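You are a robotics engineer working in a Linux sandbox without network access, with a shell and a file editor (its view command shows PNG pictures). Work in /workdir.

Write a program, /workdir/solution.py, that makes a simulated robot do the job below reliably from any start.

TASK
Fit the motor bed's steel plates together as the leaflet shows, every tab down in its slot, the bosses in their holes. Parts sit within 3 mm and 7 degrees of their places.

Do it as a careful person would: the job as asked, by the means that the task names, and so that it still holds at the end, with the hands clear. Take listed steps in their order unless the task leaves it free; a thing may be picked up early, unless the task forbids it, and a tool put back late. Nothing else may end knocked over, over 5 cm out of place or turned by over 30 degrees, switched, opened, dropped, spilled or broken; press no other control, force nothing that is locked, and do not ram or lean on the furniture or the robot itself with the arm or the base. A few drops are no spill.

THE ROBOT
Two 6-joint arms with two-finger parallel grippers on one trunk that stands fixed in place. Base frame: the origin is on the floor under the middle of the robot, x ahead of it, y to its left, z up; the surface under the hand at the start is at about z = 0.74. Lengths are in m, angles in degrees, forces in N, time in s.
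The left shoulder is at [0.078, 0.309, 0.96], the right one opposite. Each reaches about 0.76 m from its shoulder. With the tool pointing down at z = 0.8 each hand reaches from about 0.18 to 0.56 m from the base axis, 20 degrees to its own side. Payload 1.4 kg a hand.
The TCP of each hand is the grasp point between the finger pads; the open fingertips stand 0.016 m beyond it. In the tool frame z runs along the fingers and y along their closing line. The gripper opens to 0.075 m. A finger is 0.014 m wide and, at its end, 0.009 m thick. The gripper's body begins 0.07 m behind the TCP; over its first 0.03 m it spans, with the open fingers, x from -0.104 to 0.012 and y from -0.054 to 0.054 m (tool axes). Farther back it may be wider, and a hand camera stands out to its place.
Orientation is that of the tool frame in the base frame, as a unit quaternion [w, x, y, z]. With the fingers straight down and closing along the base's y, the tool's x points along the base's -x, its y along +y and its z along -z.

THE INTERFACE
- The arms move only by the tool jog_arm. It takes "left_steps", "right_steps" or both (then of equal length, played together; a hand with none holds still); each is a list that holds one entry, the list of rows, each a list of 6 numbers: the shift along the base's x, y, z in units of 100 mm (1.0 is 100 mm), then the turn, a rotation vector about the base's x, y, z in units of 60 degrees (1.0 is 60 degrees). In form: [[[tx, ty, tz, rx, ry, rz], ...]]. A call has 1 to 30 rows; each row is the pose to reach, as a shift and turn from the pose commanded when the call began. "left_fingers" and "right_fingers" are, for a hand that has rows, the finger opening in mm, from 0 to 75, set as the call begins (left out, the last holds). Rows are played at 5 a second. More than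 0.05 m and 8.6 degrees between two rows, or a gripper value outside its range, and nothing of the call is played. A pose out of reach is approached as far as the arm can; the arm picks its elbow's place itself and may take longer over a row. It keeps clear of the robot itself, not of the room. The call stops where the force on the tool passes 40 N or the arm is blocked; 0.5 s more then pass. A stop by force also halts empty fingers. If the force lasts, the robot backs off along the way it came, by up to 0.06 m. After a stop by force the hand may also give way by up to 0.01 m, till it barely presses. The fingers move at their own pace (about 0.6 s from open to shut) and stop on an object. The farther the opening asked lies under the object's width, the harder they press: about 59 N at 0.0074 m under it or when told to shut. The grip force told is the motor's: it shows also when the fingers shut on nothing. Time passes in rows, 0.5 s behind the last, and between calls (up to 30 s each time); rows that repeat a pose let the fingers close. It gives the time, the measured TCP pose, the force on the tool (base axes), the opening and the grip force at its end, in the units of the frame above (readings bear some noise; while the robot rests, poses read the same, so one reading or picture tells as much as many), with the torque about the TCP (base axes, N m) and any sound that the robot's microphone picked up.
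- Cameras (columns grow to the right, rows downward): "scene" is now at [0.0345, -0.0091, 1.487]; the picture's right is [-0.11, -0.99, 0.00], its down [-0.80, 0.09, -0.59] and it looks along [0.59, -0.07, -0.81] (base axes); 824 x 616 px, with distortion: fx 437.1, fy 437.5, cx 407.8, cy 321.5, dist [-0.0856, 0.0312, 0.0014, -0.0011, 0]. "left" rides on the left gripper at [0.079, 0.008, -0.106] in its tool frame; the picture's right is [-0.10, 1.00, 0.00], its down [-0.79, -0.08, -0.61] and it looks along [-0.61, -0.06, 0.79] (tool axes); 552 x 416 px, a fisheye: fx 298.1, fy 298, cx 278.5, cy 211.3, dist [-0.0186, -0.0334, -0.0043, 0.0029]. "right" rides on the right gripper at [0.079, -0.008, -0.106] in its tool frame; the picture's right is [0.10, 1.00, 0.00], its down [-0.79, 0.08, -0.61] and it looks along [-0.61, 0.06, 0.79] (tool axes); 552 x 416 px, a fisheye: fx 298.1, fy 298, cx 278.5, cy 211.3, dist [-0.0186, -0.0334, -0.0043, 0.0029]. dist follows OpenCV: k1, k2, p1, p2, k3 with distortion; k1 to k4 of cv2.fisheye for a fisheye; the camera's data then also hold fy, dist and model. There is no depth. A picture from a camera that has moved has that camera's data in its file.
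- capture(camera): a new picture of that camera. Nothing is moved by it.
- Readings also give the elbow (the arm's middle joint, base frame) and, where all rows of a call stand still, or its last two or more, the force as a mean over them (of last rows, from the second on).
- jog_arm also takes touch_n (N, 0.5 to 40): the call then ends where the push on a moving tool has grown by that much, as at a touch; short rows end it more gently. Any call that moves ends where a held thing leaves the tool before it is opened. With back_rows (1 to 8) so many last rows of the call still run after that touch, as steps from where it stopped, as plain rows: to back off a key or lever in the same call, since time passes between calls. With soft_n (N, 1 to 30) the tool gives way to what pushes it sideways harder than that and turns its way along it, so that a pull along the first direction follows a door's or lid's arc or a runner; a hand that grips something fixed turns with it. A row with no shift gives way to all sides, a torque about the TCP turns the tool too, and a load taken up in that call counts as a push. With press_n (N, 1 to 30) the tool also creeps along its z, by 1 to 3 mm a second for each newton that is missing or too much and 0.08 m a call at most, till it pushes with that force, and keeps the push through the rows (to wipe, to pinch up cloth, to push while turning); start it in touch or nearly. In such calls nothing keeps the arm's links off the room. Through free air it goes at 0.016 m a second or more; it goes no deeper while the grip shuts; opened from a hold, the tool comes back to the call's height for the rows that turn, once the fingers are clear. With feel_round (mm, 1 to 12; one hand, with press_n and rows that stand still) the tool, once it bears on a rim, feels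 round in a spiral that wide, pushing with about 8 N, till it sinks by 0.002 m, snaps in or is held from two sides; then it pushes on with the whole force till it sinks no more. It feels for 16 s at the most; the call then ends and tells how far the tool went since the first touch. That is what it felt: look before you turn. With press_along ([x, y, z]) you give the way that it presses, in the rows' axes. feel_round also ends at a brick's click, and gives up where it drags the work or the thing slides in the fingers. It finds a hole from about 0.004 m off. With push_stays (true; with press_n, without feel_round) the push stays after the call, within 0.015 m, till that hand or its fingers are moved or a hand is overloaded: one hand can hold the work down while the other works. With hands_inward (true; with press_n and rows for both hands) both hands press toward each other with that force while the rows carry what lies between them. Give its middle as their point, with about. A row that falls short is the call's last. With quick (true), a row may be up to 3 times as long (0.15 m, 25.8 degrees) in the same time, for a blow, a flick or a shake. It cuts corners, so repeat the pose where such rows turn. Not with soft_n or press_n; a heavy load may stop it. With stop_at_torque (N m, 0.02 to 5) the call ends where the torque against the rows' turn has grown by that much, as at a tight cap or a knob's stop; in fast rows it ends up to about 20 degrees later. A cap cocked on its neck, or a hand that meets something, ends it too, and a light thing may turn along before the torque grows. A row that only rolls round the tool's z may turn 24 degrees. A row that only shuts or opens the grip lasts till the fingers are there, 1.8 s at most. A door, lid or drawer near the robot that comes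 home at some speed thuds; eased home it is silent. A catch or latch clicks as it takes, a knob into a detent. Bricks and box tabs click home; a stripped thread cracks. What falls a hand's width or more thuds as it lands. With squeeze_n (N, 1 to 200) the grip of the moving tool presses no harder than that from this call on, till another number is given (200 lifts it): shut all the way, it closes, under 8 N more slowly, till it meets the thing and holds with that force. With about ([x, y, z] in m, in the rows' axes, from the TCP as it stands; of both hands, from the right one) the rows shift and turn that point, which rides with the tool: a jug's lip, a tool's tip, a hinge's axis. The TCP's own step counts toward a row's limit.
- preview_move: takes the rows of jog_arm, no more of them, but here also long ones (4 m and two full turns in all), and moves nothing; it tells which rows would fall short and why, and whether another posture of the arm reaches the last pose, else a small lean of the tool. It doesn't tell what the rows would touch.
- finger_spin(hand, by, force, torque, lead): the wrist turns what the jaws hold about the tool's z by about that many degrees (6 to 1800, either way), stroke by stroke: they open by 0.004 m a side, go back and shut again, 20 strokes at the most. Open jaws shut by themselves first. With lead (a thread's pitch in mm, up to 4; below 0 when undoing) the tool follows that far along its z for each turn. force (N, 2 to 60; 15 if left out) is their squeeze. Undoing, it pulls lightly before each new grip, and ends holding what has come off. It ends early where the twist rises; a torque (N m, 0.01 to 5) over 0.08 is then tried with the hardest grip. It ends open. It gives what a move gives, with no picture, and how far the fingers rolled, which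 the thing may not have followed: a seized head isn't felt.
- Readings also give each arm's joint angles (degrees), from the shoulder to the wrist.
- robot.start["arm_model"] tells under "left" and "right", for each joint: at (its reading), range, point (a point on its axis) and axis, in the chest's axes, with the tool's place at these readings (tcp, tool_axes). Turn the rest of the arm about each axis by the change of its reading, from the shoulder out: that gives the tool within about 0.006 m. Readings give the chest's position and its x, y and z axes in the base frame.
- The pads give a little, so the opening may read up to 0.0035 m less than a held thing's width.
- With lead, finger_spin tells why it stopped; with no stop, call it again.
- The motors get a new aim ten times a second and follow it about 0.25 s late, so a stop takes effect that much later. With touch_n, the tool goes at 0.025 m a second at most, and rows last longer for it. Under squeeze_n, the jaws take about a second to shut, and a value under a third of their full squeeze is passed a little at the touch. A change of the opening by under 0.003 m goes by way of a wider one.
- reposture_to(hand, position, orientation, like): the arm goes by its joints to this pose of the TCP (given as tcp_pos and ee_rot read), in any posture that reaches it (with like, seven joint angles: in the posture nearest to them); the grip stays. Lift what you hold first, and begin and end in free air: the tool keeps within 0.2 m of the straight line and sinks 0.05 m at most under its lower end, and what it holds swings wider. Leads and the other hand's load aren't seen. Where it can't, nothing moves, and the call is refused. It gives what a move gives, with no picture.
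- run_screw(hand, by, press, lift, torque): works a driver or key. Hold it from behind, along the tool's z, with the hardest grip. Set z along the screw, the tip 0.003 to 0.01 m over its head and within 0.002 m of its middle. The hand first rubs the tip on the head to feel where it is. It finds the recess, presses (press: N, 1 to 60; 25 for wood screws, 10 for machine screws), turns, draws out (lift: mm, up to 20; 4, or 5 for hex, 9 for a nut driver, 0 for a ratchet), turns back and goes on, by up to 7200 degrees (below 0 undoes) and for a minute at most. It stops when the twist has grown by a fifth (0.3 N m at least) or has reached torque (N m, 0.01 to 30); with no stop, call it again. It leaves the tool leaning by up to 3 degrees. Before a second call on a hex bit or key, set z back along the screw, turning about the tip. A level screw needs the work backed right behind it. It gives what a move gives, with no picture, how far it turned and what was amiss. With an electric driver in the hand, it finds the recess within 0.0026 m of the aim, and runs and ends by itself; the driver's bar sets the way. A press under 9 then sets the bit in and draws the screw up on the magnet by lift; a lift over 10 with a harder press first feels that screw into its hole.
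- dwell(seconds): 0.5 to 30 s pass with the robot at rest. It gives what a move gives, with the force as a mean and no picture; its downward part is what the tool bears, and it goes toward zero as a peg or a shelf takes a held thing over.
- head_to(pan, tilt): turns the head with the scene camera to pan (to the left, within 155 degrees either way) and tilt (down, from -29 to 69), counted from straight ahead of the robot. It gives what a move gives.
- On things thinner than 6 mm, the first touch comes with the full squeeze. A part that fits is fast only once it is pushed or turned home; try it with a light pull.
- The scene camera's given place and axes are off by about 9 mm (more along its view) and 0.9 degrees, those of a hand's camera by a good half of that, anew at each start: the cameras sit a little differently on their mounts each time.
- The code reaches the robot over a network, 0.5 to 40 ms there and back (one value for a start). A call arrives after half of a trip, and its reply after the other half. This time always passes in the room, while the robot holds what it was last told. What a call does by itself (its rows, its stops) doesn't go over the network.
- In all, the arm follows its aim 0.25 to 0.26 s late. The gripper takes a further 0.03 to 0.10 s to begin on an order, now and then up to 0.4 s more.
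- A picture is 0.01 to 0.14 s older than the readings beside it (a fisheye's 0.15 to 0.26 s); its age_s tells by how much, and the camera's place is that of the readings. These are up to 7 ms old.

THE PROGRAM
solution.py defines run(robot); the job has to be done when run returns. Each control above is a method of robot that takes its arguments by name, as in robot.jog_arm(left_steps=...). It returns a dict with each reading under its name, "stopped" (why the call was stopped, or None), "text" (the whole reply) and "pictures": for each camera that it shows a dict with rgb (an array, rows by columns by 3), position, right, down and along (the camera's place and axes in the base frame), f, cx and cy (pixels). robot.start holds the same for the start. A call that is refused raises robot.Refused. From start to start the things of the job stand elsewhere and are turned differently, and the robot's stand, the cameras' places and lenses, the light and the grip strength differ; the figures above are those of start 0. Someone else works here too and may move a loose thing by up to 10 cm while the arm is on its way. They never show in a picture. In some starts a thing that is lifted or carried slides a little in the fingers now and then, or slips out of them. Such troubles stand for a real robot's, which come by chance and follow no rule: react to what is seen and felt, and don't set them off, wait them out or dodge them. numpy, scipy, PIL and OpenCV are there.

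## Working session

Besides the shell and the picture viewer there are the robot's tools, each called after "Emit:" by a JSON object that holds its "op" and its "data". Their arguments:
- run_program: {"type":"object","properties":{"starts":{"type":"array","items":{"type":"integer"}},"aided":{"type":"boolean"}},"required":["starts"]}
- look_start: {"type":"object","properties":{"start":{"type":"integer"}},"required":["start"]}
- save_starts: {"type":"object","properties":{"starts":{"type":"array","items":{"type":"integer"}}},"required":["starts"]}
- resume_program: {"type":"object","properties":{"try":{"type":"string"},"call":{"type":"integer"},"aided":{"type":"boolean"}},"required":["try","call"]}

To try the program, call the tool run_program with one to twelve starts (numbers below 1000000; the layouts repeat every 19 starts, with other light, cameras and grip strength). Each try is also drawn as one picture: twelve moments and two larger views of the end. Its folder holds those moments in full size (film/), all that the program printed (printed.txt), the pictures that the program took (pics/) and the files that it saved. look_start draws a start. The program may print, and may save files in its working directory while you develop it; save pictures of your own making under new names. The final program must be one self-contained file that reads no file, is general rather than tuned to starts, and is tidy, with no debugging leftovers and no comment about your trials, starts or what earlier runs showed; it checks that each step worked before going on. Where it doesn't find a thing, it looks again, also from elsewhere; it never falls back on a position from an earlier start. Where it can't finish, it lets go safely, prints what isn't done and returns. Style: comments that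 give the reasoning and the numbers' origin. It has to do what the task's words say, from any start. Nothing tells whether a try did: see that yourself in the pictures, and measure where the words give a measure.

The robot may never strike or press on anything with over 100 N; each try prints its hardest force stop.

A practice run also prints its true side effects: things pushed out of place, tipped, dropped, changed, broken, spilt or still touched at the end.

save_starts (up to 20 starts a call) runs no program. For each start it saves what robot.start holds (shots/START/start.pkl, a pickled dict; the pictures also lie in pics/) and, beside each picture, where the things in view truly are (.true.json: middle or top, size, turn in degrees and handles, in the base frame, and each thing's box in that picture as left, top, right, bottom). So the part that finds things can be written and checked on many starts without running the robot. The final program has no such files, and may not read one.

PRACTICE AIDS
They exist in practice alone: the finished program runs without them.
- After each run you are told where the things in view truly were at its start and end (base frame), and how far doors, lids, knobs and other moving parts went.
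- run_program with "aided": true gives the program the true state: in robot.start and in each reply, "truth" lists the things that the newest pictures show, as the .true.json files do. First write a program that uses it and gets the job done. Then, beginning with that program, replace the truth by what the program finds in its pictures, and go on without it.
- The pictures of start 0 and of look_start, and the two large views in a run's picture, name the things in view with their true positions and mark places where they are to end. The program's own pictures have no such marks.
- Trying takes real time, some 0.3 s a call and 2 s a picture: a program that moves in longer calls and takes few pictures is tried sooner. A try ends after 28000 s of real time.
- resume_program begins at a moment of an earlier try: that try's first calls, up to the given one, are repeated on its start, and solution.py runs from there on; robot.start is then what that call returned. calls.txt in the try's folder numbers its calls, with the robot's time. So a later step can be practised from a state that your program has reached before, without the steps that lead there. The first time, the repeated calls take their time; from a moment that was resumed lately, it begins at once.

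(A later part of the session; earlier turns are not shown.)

```bash
cd /workdir && cat src/gg_search.py src/h_plan.py
```

```text
# --------------------------------------------------------------------------------------
# Looking again, when a part has slipped or something has been moved.
# --------------------------------------------------------------------------------------

def level_frame(thing):
    return pose(thing.middle) @ turn(EZ, heading(thing.pose[:3, 1]) - 90)


def lying(thing):
    return thing.shape is BOSS and abs(thing.pose[2, 2]) < 0.7


def find_near(bench, views, thing, search, turns=(0,)):
    """Fit a resting part within `search` of where it is believed to be; the fit, and the part stays put if it is poor."""
    before, frame = thing.pose, level_frame(thing)
    spread = spreads((4, 4, 0.8), (1, 1, 8 * lying(thing)) if thing.shape is BOSS else (4, 0.7, 3))
    if len(turns) > 1:
        spread = np.maximum(spread, spreads((search / MM, search / MM, 0), (0, 0, max(turns))))
    result = refit(views, thing, bench.things, spread, frame, [about(thing.middle, turn(EZ, a)) for a in turns],
                   grid(max(1.2 * MM, search / 14), search, search, 0))
    trace('near', thing.shape.name, result.six * UNITS, result.support, result.count)  #DEV
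    result.good = result.support > 0.42 and result.count >= 25
    if not result.good:
        thing.pose = before
    return result


def look_around(bench, spots):
    """Pictures of the spots from two sides with each free hand, and one from the head."""
    views = []
    for arm in bench.arms.values():
        bench.park(arm)
    try:
        bench.floor = TALLEST
        for arm in bench.arms.values():
            for spot in spots if arm.held is None else ():
                way = spot - SHOULDER[arm.hand][:2]
                for swing in (-35, 35) if np.linalg.norm(way) < 0.8 else ():
                    steep = np.interp(np.linalg.norm(way), (0.35, 0.65), (-5, -35))
                    views += bench.look_at(arm, np.r_[spot, TABLE], heading(way) + swing, steep)
            bench.park(arm)
    finally:
        bench.floor = TABLE
    return views + [bench.look("scene")]


def around_spot(bench, spot, reach):
    return np.clip([spot - reach, spot + reach], *bench.region)


def review(bench, views):
    """Go over all that these views should show. What has moved is followed, or noted as missing."""
    for base in [bench.sole] + [thing for thing in bench.fixtures if thing.shape not in (DECK, LEAFLET)]:
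        group = [base] + (bench.fitted if base is bench.sole else
                          [thing for thing in bench.loose if base.shape in STANDS and base.nearest(thing.probes, 4 * MM) < 3 * MM])
        frame, others = pose([*base.pose[:2, 3], TABLE]), [thing for thing in bench.things if thing not in group]
        result = fit(clearest(views, base.middle, 4), group, frame, FLAT, others, gap=5)
        motion = result.motion
        if result.count >= 80 and result.support < 0.42:
            edge_map = EdgeMap(views, around_spot(bench, frame[:2, 3], 0.3), others)
            place, result = find_fixture(edge_map, placed(group, inverse(frame)), range(-45, 46, 3), others)
            motion = place @ inverse(frame)
        if base in bench.missing and result.support >= 0.42:
            bench.missing.remove(base)
        trace('review', base.shape.name, to_six(inverse(frame) @ motion @ frame) * UNITS, result.support, result.count)  #DEV
        for thing in group if result.count >= 80 and result.support >= 0.42 else ():
            thing.pose = motion @ thing.pose
            thing.home = None if thing.home is None else motion @ thing.home
    held = [arm.held for arm in bench.arms.values()]
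    for thing in [thing for thing in bench.loose + bench.fitted if thing not in held]:
        near = [view for view in clearest(views, thing.middle, 3) if np.linalg.norm(thing.middle - view.eye) < 0.42]
        if sum(len(Edges(view, [thing], bench.things)) for view in near) >= 90:
            before = thing.pose
            if not find_near(bench, near, thing, 4 * MM).good:
                lose(bench, thing)
            elif thing in bench.fitted:
                thing.pose = before


def lose(bench, thing):
    trace('LOSE', thing.shape.name, thing.middle)  #DEV
    for things in (bench.loose, bench.fitted, bench.missing):
        if thing in things:
            things.remove(thing)
    thing.home = None
    bench.missing.append(thing)


def find_missing(bench, views, regions):
    """First where each missing part would most likely have fallen, then anywhere in the regions."""
    def known(thing):
        bench.missing.remove(thing)
        bench.loose.append(thing)
        trace('FOUND', thing.shape.name, thing.middle, thing.pose[2, :3])  #DEV
        show('found', clearest(views, thing.middle, 2), [thing], bench.things)  #DEV
    for thing in list(bench.missing):
        for guess in thing.likely:
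            trial = Thing(thing.shape, guess)
            result = find_near(bench, clearest(views, trial.middle, 3), trial, 14 * MM)
            if result.good and result.support > CONVINCING and not trial.overlaps(bench.things):
                thing.pose = trial.pose
                known(thing)
                break
    for region, shape in itertools.product(regions, PARTS):
        wanted = [thing for thing in bench.missing if thing.shape is shape]
        for thing, (match, found) in zip(wanted, find_parts(views, shape, bench.things, len(wanted), region) if wanted else ()):
            trace('candidate', shape.name, found.middle, found.pose[2, :3], match)  #DEV
            if match > CONVINCING:
                thing.pose = found.pose
                known(thing)
            elif match > 0.4:     # worth a closer look
                thing.pose = found.pose


def search(bench):
    """Look for the missing parts: from where the hands are, then closely, then all over the bench."""
    near = [arm for arm in bench.arms.values() if np.linalg.norm(arm.tool[:3, 3] - bench.missing[0].middle) < 0.2]
    find_missing(bench, [bench.look(arm.hand) for arm in near], [])
    everywhere = [bench.sole.pose[:2, 3] + [x, y] for y in both_ways(0.13, 0.42) for x in (-0.04, 0.2)]
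    views = []
    for wide in (False, True, False):
        if bench.missing:
            spot = bench.missing[0].middle[:2]
            views += look_around(bench, everywhere if wide else [spot])
            review(bench, views)
            find_missing(bench, views, [bench.region if wide else around_spot(bench, spot, 0.26)])
    if bench.missing:
        raise Trouble(f"a {bench.missing[0].shape.name} is nowhere to be seen")


# --------------------------------------------------------------------------------------
# Choosing a hand and a grip that serve both where a part lies and where it is to go.
# --------------------------------------------------------------------------------------

ABOVE = 55 * MM                   # picks and places begin and end this far above
HALF_TURNS = [np.eye(4), turn(EZ, 180)]
# How high above its place a part first meets what it goes into.
ENTRY = {LONG_RIB: 7.4 * MM, MIDDLE_RIB: 56 * MM, END_RIB: 56 * MM, EYE: 7.4 * MM, RAIL: 6.5 * MM, BOSS: 6.5 * MM}


def places(sole):
    """The leaflet's steps 2 to 7: each part's shape and its pose, from the slots in the sole plate."""
    def at(shape, x, y, z=0.0, yaw=0.0):
        return Thing(shape, sole.pose @ shift(x * MM, y * MM, z * MM) @ turn(EZ, yaw))
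    far = np.sign(sole.pose[0, 0])    # the far ones come first, so that the arms need not reach over the near ones
    return ([at(LONG_RIB, x * far, 0, yaw=90) for x in (28, -28)]
            + [at(MIDDLE_RIB, 0, y * far) for y in both_ways(25)]
            + [at(END_RIB, 0, y * far) for y in both_ways(75)]
            + [at(EYE, 0, y * far) for y in both_ways(125)]
            + [at(RAIL, x * far, 0, 59.5, 90) for x in (46, -46)]
            + [at(BOSS, x * far, y, 71) for x in (46, -46) for y in both_ways(50)])


def open_places(bench):
    return [place for place in places(bench.sole)
            if not any(thing.shape is place.shape and np.linalg.norm(thing.middle - place.middle) < 8 * MM for thing in bench.fitted)]


class Grip:
    """The tool's pose in a part's frame, the part's width between the pads, and how little such a grip is liked."""

    def __init__(self, tool, width, cost=0.0):
        self.tool, self.width, self.cost = tool, width, cost


def tips_at(x, z, pitch):
    """The tool's pose with the middle of the pads' ends over x and their lowest corner at z (mm)."""
    axes = tool_axes(0, pitch)
    corners = np.array([(-7, 0, 16), (7, 0, 16)]) @ axes.T
    return pose((np.array([x, 0, z - corners[:, 2].min()]) - [1, 1, 0] * (axes @ [0, 0, 10])) * MM, axes)


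def pads_at(x, z, pitch, beyond=6):
    """The tool's pose with the fingertips reaching `beyond` the point (x, z), all in mm."""
    return pose(np.array([x, 0, z]) * MM, tool_axes(0, pitch)) @ shift(z=(beyond - 16) * MM)


def edge_grips(shape):
    """Across a plate that has fallen flat, from either face: over an eye's width, or over a rib's height."""
    if shape is EYE:
        spans = [(shift(z=z * MM) @ turn(EZ, 90) @ turn(EY, 90), 48, abs(z - 20) / 4) for z in (20, 14, 26)]
    else:
        spans = [(shift(x * MM, 0, (low + high) / 2 * MM) @ turn(EX, 90), high - low, (x / 40) ** 2)
                 for half, low, high in {LONG_RIB: ((0, 0, 56), (45, -7.4, 56), (55, -7.4, 56)),
                                         MIDDLE_RIB: ((0, 0, 56), (46, 0, 62.5)),
                                         END_RIB: ((0, 0, 56), (41, 0, 62.5), (52, -7.4, 62.5))}[shape]
                 for x in {half, -half}]
    return [Grip(frame @ flip @ tips_at(0, -2.2, pitch), width * MM, 3 + cost + (pitch / 50) ** 2)
            for frame, width, cost in spans for flip in HALF_TURNS for pitch in (-50, -40, -30, -15, 0, 15)]


def grips_for(shape):
    """Grips with the pads flat on the part, which leave it free to go into its place."""
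    if shape is EYE:
        return [Grip(tips_at(0, 33, pitch), 5 * MM, (pitch / 50) ** 2) for pitch in range(-60, 21, 10)] + edge_grips(EYE)
    if shape in PLATES:           # over its middle, so that its weight does not twist it out of the pads
        return [Grip(tips_at(x, z, pitch), 5 * MM, (x / 20) ** 2 + (pitch / 50) ** 2 + (z - 29) / 8)
                for pitch in range(-60, 21, 10) for z in (29, 37) for x in (0, -6, -12, -16, 8, -50, 50)]
    if shape is RAIL:             # the tips end level with its underside, which is to lie on the ribs
        return [Grip(tips_at(x, -3, pitch), 34 * MM, (x / 12) ** 2 + (pitch / 35) ** 2)
                for pitch in range(-50, 21, 10) for x in [0] + both_ways(10, 20)]
    return [Grip(tips_at(x, z, pitch), 21.6 * MM, (pitch / 45) ** 2 + (z + 5.5) / 3 + abs(x) / 2)
            for pitch in (0, -15, -30, -40, -50, -56, -62, -67, -72, 20, 33, 38) for z in (-5.5, -1)
            for x in ((0, 3 * np.sign(pitch)) if abs(pitch) > 40 else (0,))]


def makeshift_grips(shape):
    """Grips that are good enough to bring a part to where it can be taken properly."""
    if shape is RAIL:
        return [Grip(tips_at(x, -3, pitch), 34 * MM, (x / 30) ** 2 + (pitch / 35) ** 2)
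                for pitch in range(-50, 21, 10) for x in both_ways(35, 50)]
    if shape is BOSS:             # from any side of one that lies or stands on its head, and at arm's length
        return ([Grip(pads_at(0, 0, pitch), 21.6 * MM, 1) for pitch in both_ways(75, 90, 105, 120, 135, 150) + [180]]
                + [Grip(pads_at(0, z, pitch, 2.5), 21.6 * MM, 4 + z / 2 + (pitch / 45) ** 2)
                   for pitch in range(-44, -70, -3) for z in (0, 4)])
    return [] if shape is EYE else edge_grips(shape)


def look_alikes(shape, place):
    """The poses in which a part looks the same, and the pads can still be level."""
    round_about = shape is BOSS and not lying(Thing(shape, place))
    return place @ np.array([turn(EZ, yaw) for yaw in range(0, 360, 15 if round_about else 180)])


def tidy_pose(thing):
    """Of the poses that look the same, the one that the grips are made for."""
    if thing.shape is RAIL and thing.pose[2, 2] < 0:
        thing.pose = thing.pose @ turn(EX, 180)
    if thing.shape is BOSS and thing.home is None:        # with its y level
        thing.pose = thing.pose @ turn(EZ, heading(thing.pose[2, :2]))


def above(tool, by):
    """The tool raised so that its pads stay in their planes."""
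    return pose(unit(EZ - tool[2, 1] * tool[:3, 1]) * by) @ tool


def best_end(arm, poses, grip, opening, obstacles, rise, limit=np.inf):
    """Of the part's poses, the one at which the arm stays farthest from its limits and from other things, and the cost."""
    rated = []
    for place in poses:
        tool = place @ grip.tool
        if tool[2, 2] < -0.25:
            tools = [above(tool, z) for z in (3 * MM, rise / 2, rise)]       # the tips may just touch below
            room = leeway(arm.rough_angles(tools[0]))
            if room > 1:
                room = min(room, leeway(arm.rough_angles(tools[2])))
            if room > 1 and (np.linalg.norm(tool[:2, 3] - SHOULDER[arm.hand][:2]) > 0.36
                             or own_gap(arm.things(arm.rough_angles(tools[2]))) > 5 * MM):
                rated.append(((max(0, 25 - room) / 12) ** 2 - room / 1000, place, tools))
    best = None
    for cost, place, tools in sorted(rated, key=lambda entry: entry[0]):
        if cost > limit - 0.1:
            break
        gap = 10 * MM
        for tool in tools:
            gap = obstacles.clearance(hand_things(tool, opening), gap) if gap > 1.5 * MM else gap
        cost += ((10 - gap / MM) / 5) ** 2
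        if gap > 1.5 * MM and cost < limit:
            limit, best = cost, place
    return (limit, best) if best is not None else (np.inf, None)


class Plan:
    """The arm takes the part, posed as `start`, with the fingers `spare` wider than it, and sets it down at `goal`."""

    def __init__(self, cost, arm, grip, thing, start, spare, goal=None):
        self.cost, self.arm, self.grip, self.thing, self.start, self.spare, self.goal = cost, arm, grip, thing, start, spare, goal


def as_held(arm):
    """A plan that begins with the part in the hand."""
    return Plan(0.0, arm, Grip(inverse(arm.grip), arm.opening), arm.held, None, 0.0)


def cheapest(plans):
    return min((plan for plan in plans if plan), key=lambda plan: plan.cost, default=None)


def around(bench, part, at_its_turn=False):
    """What is in the way of handling this part, now or once the parts that come before it are in their places."""
    earlier = PARTS[:PARTS.index(part.shape)] if at_its_turn else ()
    things = [thing for thing in bench.things if thing is not part and (thing.shape not in earlier or thing in bench.fitted)]
    return Obstacles(things + [place for place in open_places(bench) if place.shape in earlier], bench.wall)


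def plan_picks(bench, thing, grips, obstacles):
    """The ways to take hold of the part, best first."""
    tidy_pose(thing)
    plans = []
    if any(Thing(thing.shape, above(thing.pose, z * MM) if thing.shape in PLATES and thing.pose[2, 2] > 0.7
                 else shift(z=z * MM) @ thing.pose).overlaps(obstacles.things) for z in (5, 10, 15)):
        return []                 # something lies on it
    starts = look_alikes(thing.shape, thing.pose)
    for grip, arm in itertools.product(sorted(grips, key=lambda grip: grip.cost), bench.arms.values()):
        worst = min([plan.cost for plan in plans], default=np.inf) + (3 if len(starts) > 2 else 10)
        for spare, more in ((16 * MM, 0), (8 * MM, 1.5)) if grip.cost < worst else ():
            spare = min(spare, WIDE - grip.width)
            cost, start = best_end(arm, starts, grip, grip.width + spare, obstacles, ABOVE, worst - grip.cost)
            if start is not None:
                # What has been tried on this part, and did not end well, is tried again only for want of better.
                more += 2 * sum(hand == arm.hand and np.allclose(tool, grip.tool) for hand, tool in thing.tried)
                plans.append(Plan(grip.cost + cost + more, arm, grip, thing, start, spare))
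                break
    return sorted(plans, key=lambda plan: plan.cost)


def plan_move(picks, goal, obstacles, rise=ABOVE):
    """The best of the picks for bringing the part to this pose; None if none will do."""
    best = None
    for pick in picks:
        limit = (best.cost if best else np.inf) - pick.cost
        if limit > 0.2:
            opening = min(pick.grip.width + 10 * MM, WIDE)
            cost, end = best_end(pick.arm, look_alikes(pick.thing.shape, goal), pick.grip, opening, obstacles, rise, limit)
            if end is not None:
                best = Plan(pick.cost + cost, pick.arm, pick.grip, pick.thing, pick.start, pick.spare, end)
    return best


def plan_fitting(bench, part, place, lying_at=None):
    """The best way to take the part, at its turn, from where it lies or would lie straight into its place."""
    obstacles = around(bench, part, True)
    picks = plan_picks(bench, part if lying_at is None else Thing(part.shape, lying_at), grips_for(part.shape), obstacles)
    return plan_move(picks, place.pose, obstacles, ENTRY[part.shape] + 32 * MM)


def free_spots(bench, thing):
    """For each way that the part may rest, the poses where there is room for it and the fingers, the handiest first."""
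    shape, others = thing.shape, [other for other in bench.things if other is not thing]
    if shape in PLATES:
        grooves = [stand.pose @ standing(shape, *spot.pose[:2, 3] / MM).pose
                   for stand in bench.fixtures for spot in STANDS.get(stand.shape, [])]
        plates = Obstacles([other for other in others if other.shape in PARTS])
        return [(place for place in grooves if plates.clearance([Thing(shape, place)]) > 6 * MM)]
    obstacles, edge = Obstacles(others, bench.wall - 0.05, floor=0), bench.sole.probes[:, 0].min()

    def spots(pitch, swings):
        rated = []
        for x, y in grid(0.03, 0.21, 0.57) + [edge + 0.2, 0]:
            way = np.array([x, y]) - SHOULDER[HANDS[int(y < 0)]][:2]
            rated += [(abs(np.linalg.norm(way) - 0.4) + 0.2 * abs(y) + abs(swing) / 1500, x, y, heading(way) + swing) for swing in swings]
        for _, x, y, yaw in sorted(rated):
            there = Thing(shape, shift(x, y) @ resting(shape, 0, pitch, 0, [yaw])[0])
            # Nothing is laid nearer to the bench's edge than the sole plate lies.
            if there.probes[:, 0].min() > edge and obstacles.clearance([there], 26 * MM) >= 26 * MM:
                yield there.pose
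    return [spots(0, (0, -30, 30, -60, 60, 90))] if shape is RAIL else [spots(0, [0]), spots(-90, range(-150, 181, 30))]


def plan_laying(bench, picks, place):
    """The best of the picks for laying the part where it can be taken for its place; failing that, anywhere."""
    thing, fallback = picks[0].thing, None
    obstacles = around(bench, thing)
    for spots in free_spots(bench, thing):
        tries = 0
        for spot in itertools.islice(spots, 40 if thing.shape is BOSS else 100):
            plan = plan_move(picks, spot, obstacles)
            if plan and plan.cost < picks[0].cost + 12:
                onward = plan_fitting(bench, thing, place, plan.goal)
                if onward and onward.cost < 12:
                    return plan
                fallback, tries = fallback or plan, tries + 1
                if tries == (30 if lying(Thing(thing.shape, spot)) else 8):
                    break
    return fallback
```

```bash
cd /workdir && cat src/i_handle.py src/ii_drag.py src/k_run.py
```

```text
# --------------------------------------------------------------------------------------
# Taking parts up and putting them down.
# --------------------------------------------------------------------------------------

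def check_on(bench, arm, thing, search=12 * MM, turns=(0,)):
    """Find a resting part again with this hand's camera; how far it was from where it was believed to be."""
    before, view = thing.probes, bench.look(arm.hand)
    good = find_near(bench, [view], thing, search, turns).good
    if not good or len(turns) > 1: show('check', [view], [thing], bench.things)  #DEV
    if not good:
        raise Lost(thing)
    return np.linalg.norm(thing.probes - before, axis=1).max()


def holds(arm, width):
    """The pads give, so the opening reads up to 3.5 mm too small; on a 5 mm plate it reads about 4.3 mm."""
    return max(2 * MM, width - 4.5 * MM) < arm.opening < width + 2 * MM


def take(bench, plan):
    arm, grip, thing = plan.arm, plan.grip, plan.thing
    trace('TAKE', thing.shape.name, arm.hand, plan.cost, to_six(inverse(pose(axes=DOWN)) @ grip.tool) * UNITS)  #DEV
    bench.park(bench.arms[other(arm.hand)])
    thing.pose = plan.start
    thing.tried.append((arm.hand, grip.tool))
    bench.travel(arm, arm.angles_for(above(thing.pose @ grip.tool, ABOVE)), fingers=grip.width + plan.spare)
    if check_on(bench, arm, thing) > 8 * MM:
        raise Trouble(f"the {thing.shape.name} has moved")
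    thing.likely = [thing.pose]
    target = thing.pose @ grip.tool
    arm.glide(above(target, ABOVE - 12 * MM), 6 * MM)
    arm.learn_lag(0.5)
    arm.glide(target, 8 * MM)
    # The pads centre the part; it can be off only along them.
    slip = to_six(inverse(arm.tool) @ target) * [1, 0, 1, 0, 1, 0]
    trace('miss', difference(arm.tool, target) * UNITS)  #DEV
    arm.follow([arm.goal] * 3, fingers=0)
    trace('width', arm.opening / MM)  #DEV
    if not holds(arm, grip.width):
        arm.follow([arm.goal] * 3, fingers=grip.width + plan.spare)
        raise Lost(thing, "did not come between the fingers as it should")
    arm.held, arm.grip = thing, from_six(slip) @ inverse(grip.tool)
    arm.glide(above(target, ABOVE), 6 * MM)


def let_go(arm, rise=ABOVE):
    """Take the strain out of the arm first, or it would spring against the part as the fingers open."""
    here = arm.angles
    arm.follow([here] * 6, bear=0, shake=[1.4, 1.4, 1.2, 1, 0, 0])
    thing, arm.held = arm.held, None
    thing.pose = arm.tool @ arm.grip
    arm.follow([here] * 3, fingers=min(arm.opening + 11 * MM, WIDE), shake=[0] * 3)
    trace('let go, spring', difference(arm.tool, arm.tool_at(here)) * UNITS)  #DEV
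    arm.glide(above(arm.tool_at(here), rise), 6 * MM)


def put_down(bench, arm, goal):
    thing, tool = arm.held, goal @ inverse(arm.grip)
    trace('PUT', thing.shape.name, goal[:3, 3], goal[2, :3])  #DEV
    bench.travel(arm, arm.angles_for(above(tool, ABOVE)))
    thing.likely.insert(0, goal)
    if thing.shape in PLATES:     # the grooves are 8 mm wide
        arm.steady(above(tool, 24 * MM), MM)
    else:
        arm.glide(above(tool, 8 * MM), 8 * MM)
        arm.learn_lag(0.5)
    arm.glide(above(tool, -5 * MM), 2 * MM)
    let_go(arm)
    thing.pose = pose([*thing.pose[:2, 3], goal[2, 3]], goal[:3, :3])
    check_on(bench, arm, thing)


def back_off(bench, arm):
    """After a stop, straight up into free air."""
    if not arm.aim_known:
        arm.renew_aim()
    for _ in range(2):
        if bench.clearance(arm, arm.angles, bench.obstacles(arm)) < 10 * MM and arm.tool[2, 3] < TALLEST + 0.08:
            arm.glide(above(arm.tool, 40 * MM), 5 * MM)


# --------------------------------------------------------------------------------------
# Far out the fingers can only point away from the shoulder, so a rail that lies crosswise there cannot be
# gripped; nor can one that leans on something. It is drawn into the open with the shut fingertips in its end slot.
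# --------------------------------------------------------------------------------------

SLOT = 75 * MM                    # from the rail's middle
TRAIL = 0.15                      # the rail follows like a trailer with its axle about this far behind the fingertips
STRIDE = 15 * MM


class Pointer:
    """Poses of an arm's shut hand with its lowest corner on a point. The hand is spun, to keep its camera off the bench."""

    def __init__(self, bench, arm, spin, obstacles):
        self.arm, self.spin, self.obstacles, self.known = arm, spin, obstacles, {}
        self.reaches, self.pitches, pitch = [], [], -15
        ahead = unit((bench.sole.middle + 0.2 * EX - SHOULDER[arm.hand]) * [1, 1, 0])
        for reach in np.arange(0.3, 0.78, 0.004):     # as steep as the reach allows
            point = np.r_[(SHOULDER[arm.hand] + ahead * reach)[:2], TABLE + 7 * MM]
            while pitch > -66 and leeway(arm.rough_angles(self.tool(point, pitch))) < np.interp(reach, (0.66, 0.73), (12, 0.5)):
                pitch -= 1
            if pitch > -66:
                self.reaches.append(reach)
                self.pitches.append(pitch)

    def tool(self, point, pitch=None):
        way = (point - SHOULDER[self.arm.hand])[:2]
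        pitch = np.interp(np.linalg.norm(way), self.reaches, self.pitches) if pitch is None else pitch
        axes = tool_axes(heading(way), pitch) @ rotation(EZ * self.spin * DEG)
        return pose(point - axes @ self.corner, axes)

    @property
    def corner(self):
        return np.array([7, -9 * np.sign(self.spin), 16]) * MM

    def can(self, spot, height=7 * MM):
        """Whether the hand has room with its tip there, to the nearest centimetre."""
        key = (round(spot[0], 2), round(spot[1], 2))
            self.known[key] = (self.reaches[0] < np.linalg.norm(key - SHOULDER[self.arm.hand][:2]) < self.reaches[-1] and
                               self.obstacles.clearance(hand_things(self.tool(np.r_[key, TABLE + height]), 0), 4 * MM) >= 4 * MM)


def floor_plan(bench, without):
    """A function that tells how far spots on the bench are from anything that stands on it."""
    cell, (corner, far) = 2 * MM, bench.region
    taken = np.ones(np.ceil((far - corner) / cell).astype(int), np.uint8)
    taken[round((bench.sole.probes[:, 0].min() - corner[0]) / cell):-2, 2:-2] = 0
    for thing in bench.things:
        for prism in thing.shape.prisms if thing is not without and thing.shape is not DECK else ():
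            corners = np.array([(*point, z) for point in prism.loops[0] for z in (prism.low, prism.high)]) @ prism.axes
            cv2.fillConvexPoly(taken, cv2.convexHull(np.rint((apply(thing.pose, corners)[:, 1::-1] - corner[::-1]) / cell).astype(np.int32)), 1)
    room = cell * (cv2.distanceTransform(1 - taken, cv2.DIST_L2, 5) - cv2.distanceTransform(taken, cv2.DIST_L2, 5))

    def look_up(spots):
        at = np.clip(np.rint((spots - corner) / cell).astype(int), 0, np.array(room.shape) - 1)
        return room[at[..., 0], at[..., 1]]
    return look_up


def trailing(state):
    """The rail's pose from the slot's place and the rail's direction."""
    return shift(*(state[:2] + SLOT * state[2:]), TABLE + 3.5 * MM) @ turn(EZ, heading(state[2:]))


def drag_path(bench, rail, place, pointer, start, room, longest):
    """The shortest way for the slot, stride by stride, to where the rail can be taken for its place."""
    strides = STRIDE * np.array([(np.cos(a), np.sin(a)) for a in np.arange(16) * np.pi / 8])
    stations = np.linspace(SLOT - 84 * MM, SLOT + 84 * MM, 17)[:, None]

    def crowding(states):         # the rail is 17 mm to each side, and is to pass things by 6 mm
        return np.maximum(23 * MM - room(states[:, None, :2] + stations * states[:, None, 2:]), 0).sum(1)
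    paths, costs, seen = start[None, None], np.zeros(1), set()
    least = crowding(paths[:, -1])
    for _ in range(longest):
        last = np.repeat(paths[:, -1], len(strides), 0)
        parent, moves = np.repeat(np.arange(len(paths)), len(strides)), np.tile(strides, (len(paths), 1))
        states = np.c_[last[:, :2] + moves, unit(TRAIL * last[:, 2:] - moves)]
        crowd = crowding(states)
        bend = np.linalg.norm(moves - (paths[:, -1, :2] - paths[:, -2, :2])[parent], axis=1) if paths.shape[1] > 1 else 0
        total = costs[parent] + crowd + bend ** 2 / STRIDE
        # It is pulled or swung but not pushed, and never gets more crowded than it has been.
        fine = (crowd < 1.1 * least[parent] + 3 * MM) & (np.sum(moves * last[:, 2:], 1) < 0.25 * STRIDE) & (room(states[:, :2]) > 4 * MM)
        cells, kept = np.rint(states / [0.012, 0.012, 0.12, 0.12]).astype(int).tolist(), []
        for i in np.flatnonzero(fine)[np.argsort(total[fine])]:
            if tuple(cells[i]) not in seen and pointer.can(states[i]):
                seen.add(tuple(cells[i]))
                kept.append(i)
        if not kept:
            return None
        paths = np.concatenate([paths[parent[kept]], states[kept, None]], 1)
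        costs, least, states = total[kept], np.minimum(least[parent], crowd)[kept], states[kept]
        # The hands reach 0.49 m when pointing down, and up to 0.19 m more along the rail when it points their way.
        middles = states[:, :2] + SLOT * states[:, 2:]
        ways = [middles - shoulder[:2] for shoulder in SHOULDER.values()]
        spare = np.max([0.47 + 0.17 * np.abs(np.sum(unit(way) * states[:, 2:], 1)) - np.linalg.norm(way, axis=1) for way in ways], 0)
        ready = np.flatnonzero((spare > 0) & (crowd[kept] == 0) & (room(middles) > 38 * MM))
        if len(ready):
            best = ready[np.argmin(costs[ready] - np.minimum(spare[ready], 0.03))]
            plan = plan_fitting(bench, rail, place, trailing(states[best]))
            if plan and plan.cost < 14:
                return paths[best]
    return None


def plan_drag(bench, rail, place):
    """The hand and the way for its tip; None if there is none."""
    room, obstacles, best = floor_plan(bench, rail), around(bench, rail), None
    for arm, spin in itertools.product(bench.arms.values(), both_ways(45)):
        pointer = Pointer(bench, arm, spin, obstacles)
        for end in (1, -1):
            along = end * unit(rail.pose[:2, 0])
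            start = np.r_[rail.pose[:2, 3] - SLOT * along, along]
            if room(start[:2]) > 4 * MM and pointer.can(start):
                path = drag_path(bench, rail, place, pointer, start, room, len(best[1]) - 2 if best else 50)
                best = best if path is None else (pointer, path)
    return best


def draw_along(pointer, points, force):
    """Come down on the first point, bear on it with this force and go through the others."""
    arm, start = pointer.arm, pointer.tool(points[0])
    arm.glide(shift(z=12 * MM) @ start, 6 * MM)
    arm.learn_lag(0.5)
    arm.glide(shift(z=3 * MM) @ start, 3 * MM)
    trace('  over', difference(arm.tool, start) * UNITS)  #DEV
    fine = [points[0]] * 4 + [a + (b - a) * t for a, b in zip(points, points[1:]) for t in (0.5, 1)] + [points[-1]] * 2
    # The soft arm would trail behind, so it leans the way that it goes with about what the friction takes.
    pushes = [-EZ * force * min(1, (i + 1) / 4) + 0.4 * force * unit(b - a) for i, (a, b) in enumerate(zip(fine[:1] + fine, fine))]
    arm.follow([arm.angles_for(pointer.tool(point)) for point in fine], [(push, pointer.corner) for push in pushes])
    reached = apply(arm.tool, pointer.corner)
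    trace('  drawn', (points[-1] - points[0]) / MM, 'miss', (reached - points[-1]) / MM, np.array(arm.link.reading[arm.hand + '_ft_force']))  #DEV
    arm.follow([arm.angles] * 2)
    arm.glide(shift(z=45 * MM) @ arm.tool, 6 * MM)
    return reached


def drag(bench, rail, pointer, path):
    """One stroke of up to 15 cm; then the rail is looked at again."""
    arm, path = pointer.arm, path[:11]
    trace('DRAG', arm.hand, pointer.spin, path[0] * 1000, path[-1] * 1000)  #DEV
    slot = np.array([-SLOT * np.sign(rail.pose[:2, 0] @ path[0, 2:]), 0, 0])
    bench.park(bench.arms[other(arm.hand)])
    bench.travel(arm, arm.angles_for(shift(z=45 * MM) @ pointer.tool(apply(rail.pose, slot) + 3.5 * MM * EZ)), fingers=0)
    if check_on(bench, arm, rail) > 8 * MM:
        raise Trouble("the top rail has moved")
    points = [apply(rail.pose, slot) + 3.5 * MM * EZ] + [np.r_[state[:2], TABLE + 7 * MM] for state in path[1:]]
    reached = draw_along(pointer, points, 8)
    rail.likely = [rail.pose]
    rail.pose = trailing(np.r_[reached[:2], path[-1, 2:]])
    check_on(bench, arm, rail, 24 * MM, range(-24, 25, 4))


# --------------------------------------------------------------------------------------
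# The job. Each step is chosen from how things stand, so that after any trouble the work simply goes on.
# --------------------------------------------------------------------------------------

def place_for(bench, thing):
    return next(place for place in open_places(bench) if place.shape is thing.shape)


def on_the_work(bench, thing):
    points = apply(inverse(bench.sole.pose), thing.probes)
    return np.any(np.all(np.abs(points[:, :2]) < SOLE.box[1, :2], 1) & (points[:, 2] > -2 * MM))


def move_over(bench, thing):
    """Bring a part to a better spot or lie; whether there was a way to."""
    place = place_for(bench, thing)
    picks = plan_picks(bench, thing, grips_for(thing.shape) + makeshift_grips(thing.shape), around(bench, thing))
    plan = plan_laying(bench, picks, place) if picks else None
    if plan:
        take(bench, plan)
        put_down(bench, plan.arm, plan.goal)
        return True
    way = plan_drag(bench, thing, place) if thing.shape is RAIL else None
    if way:
        drag(bench, thing, *way)
    return way is not None


def carry_on(bench, arm):
    """With a part still in the hand: fit it if it is its turn and the grip allows, else lay it down."""
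    place, plan = open_places(bench)[0], None
    if arm.held.shape is place.shape and not any(on_the_work(bench, thing) for thing in bench.loose if thing is not arm.held):
        plan = plan_move([as_held(arm)], place.pose, around(bench, arm.held), ENTRY[place.shape] + 30 * MM)
    if plan:
        return set_in(bench, arm, plan.goal)
    plan = plan_laying(bench, [as_held(arm)], place_for(bench, arm.held))
    if plan is None:
        raise Trouble(f"there is nowhere to lay the {arm.held.shape.name}")
    put_down(bench, arm, plan.goal)


def look_ahead(bench):
    """The ribs will stand in the way of some parts that can be reached now; whether one such was moved."""
    for thing in bench.loose:
        if thing.shape not in PLATES and thing.moves < 3:
            plan = plan_fitting(bench, thing, place_for(bench, thing))
            thing.moves += 1
            if (plan is None or plan.cost > 12) and move_over(bench, thing):
                return True
            thing.moves = 3
    return False


def next_step(bench):
    if bench.missing:
        return search(bench)
    for arm in bench.arms.values():
        if arm.held:
            return carry_on(bench, arm)
    place = open_places(bench)[0]
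    wanted = [thing for thing in bench.loose if thing.shape is place.shape]
    if any(accept(bench, thing, place.pose) for thing in wanted):     # it slipped straight into its place
        return None
    in_the_way = sorted((thing for thing in bench.loose if on_the_work(bench, thing)), key=lambda thing: -thing.middle[2])
    if len(in_the_way) > 1 or (in_the_way and in_the_way[0] not in wanted):
        wanted = in_the_way
    elif not bench.fitted and look_ahead(bench):
        return None
    else:
        wanted = in_the_way or wanted
        plan = cheapest(plan_fitting(bench, thing, place) for thing in wanted)
        if plan:
            take(bench, plan)
            return set_in(bench, plan.arm, plan.goal)
    # Failing that, a neighbour may be what keeps the fingers from it.
    neighbours = [thing for thing in bench.loose if thing not in wanted and thing.shape not in PLATES
                  and any(thing.nearest(part.probes, 0.03) < 0.03 for part in wanted)]
    if not any(move_over(bench, thing) for thing in wanted + neighbours):
        raise Lost(wanted[0], "cannot be taken as it lies")


def do_job(bench):
    steps, left = 0, len(open_places(bench))
    while left and steps < 30:    # steps since the last part went in
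        checkpoint(bench)  #DEV
        try:
            for arm in bench.arms.values():
                back_off(bench, arm)
            next_step(bench)
        except Trouble as trouble:
            note(trouble)
            trace('TROUBLE', trouble)  #DEV
            steps += 1
            if isinstance(trouble, Lost):
                lose(bench, trouble.thing)
        steps, left = (0 if len(open_places(bench)) < left else steps + 1), len(open_places(bench))
    for arm in bench.arms.values():
        back_off(bench, arm)
        bench.park(arm)
```

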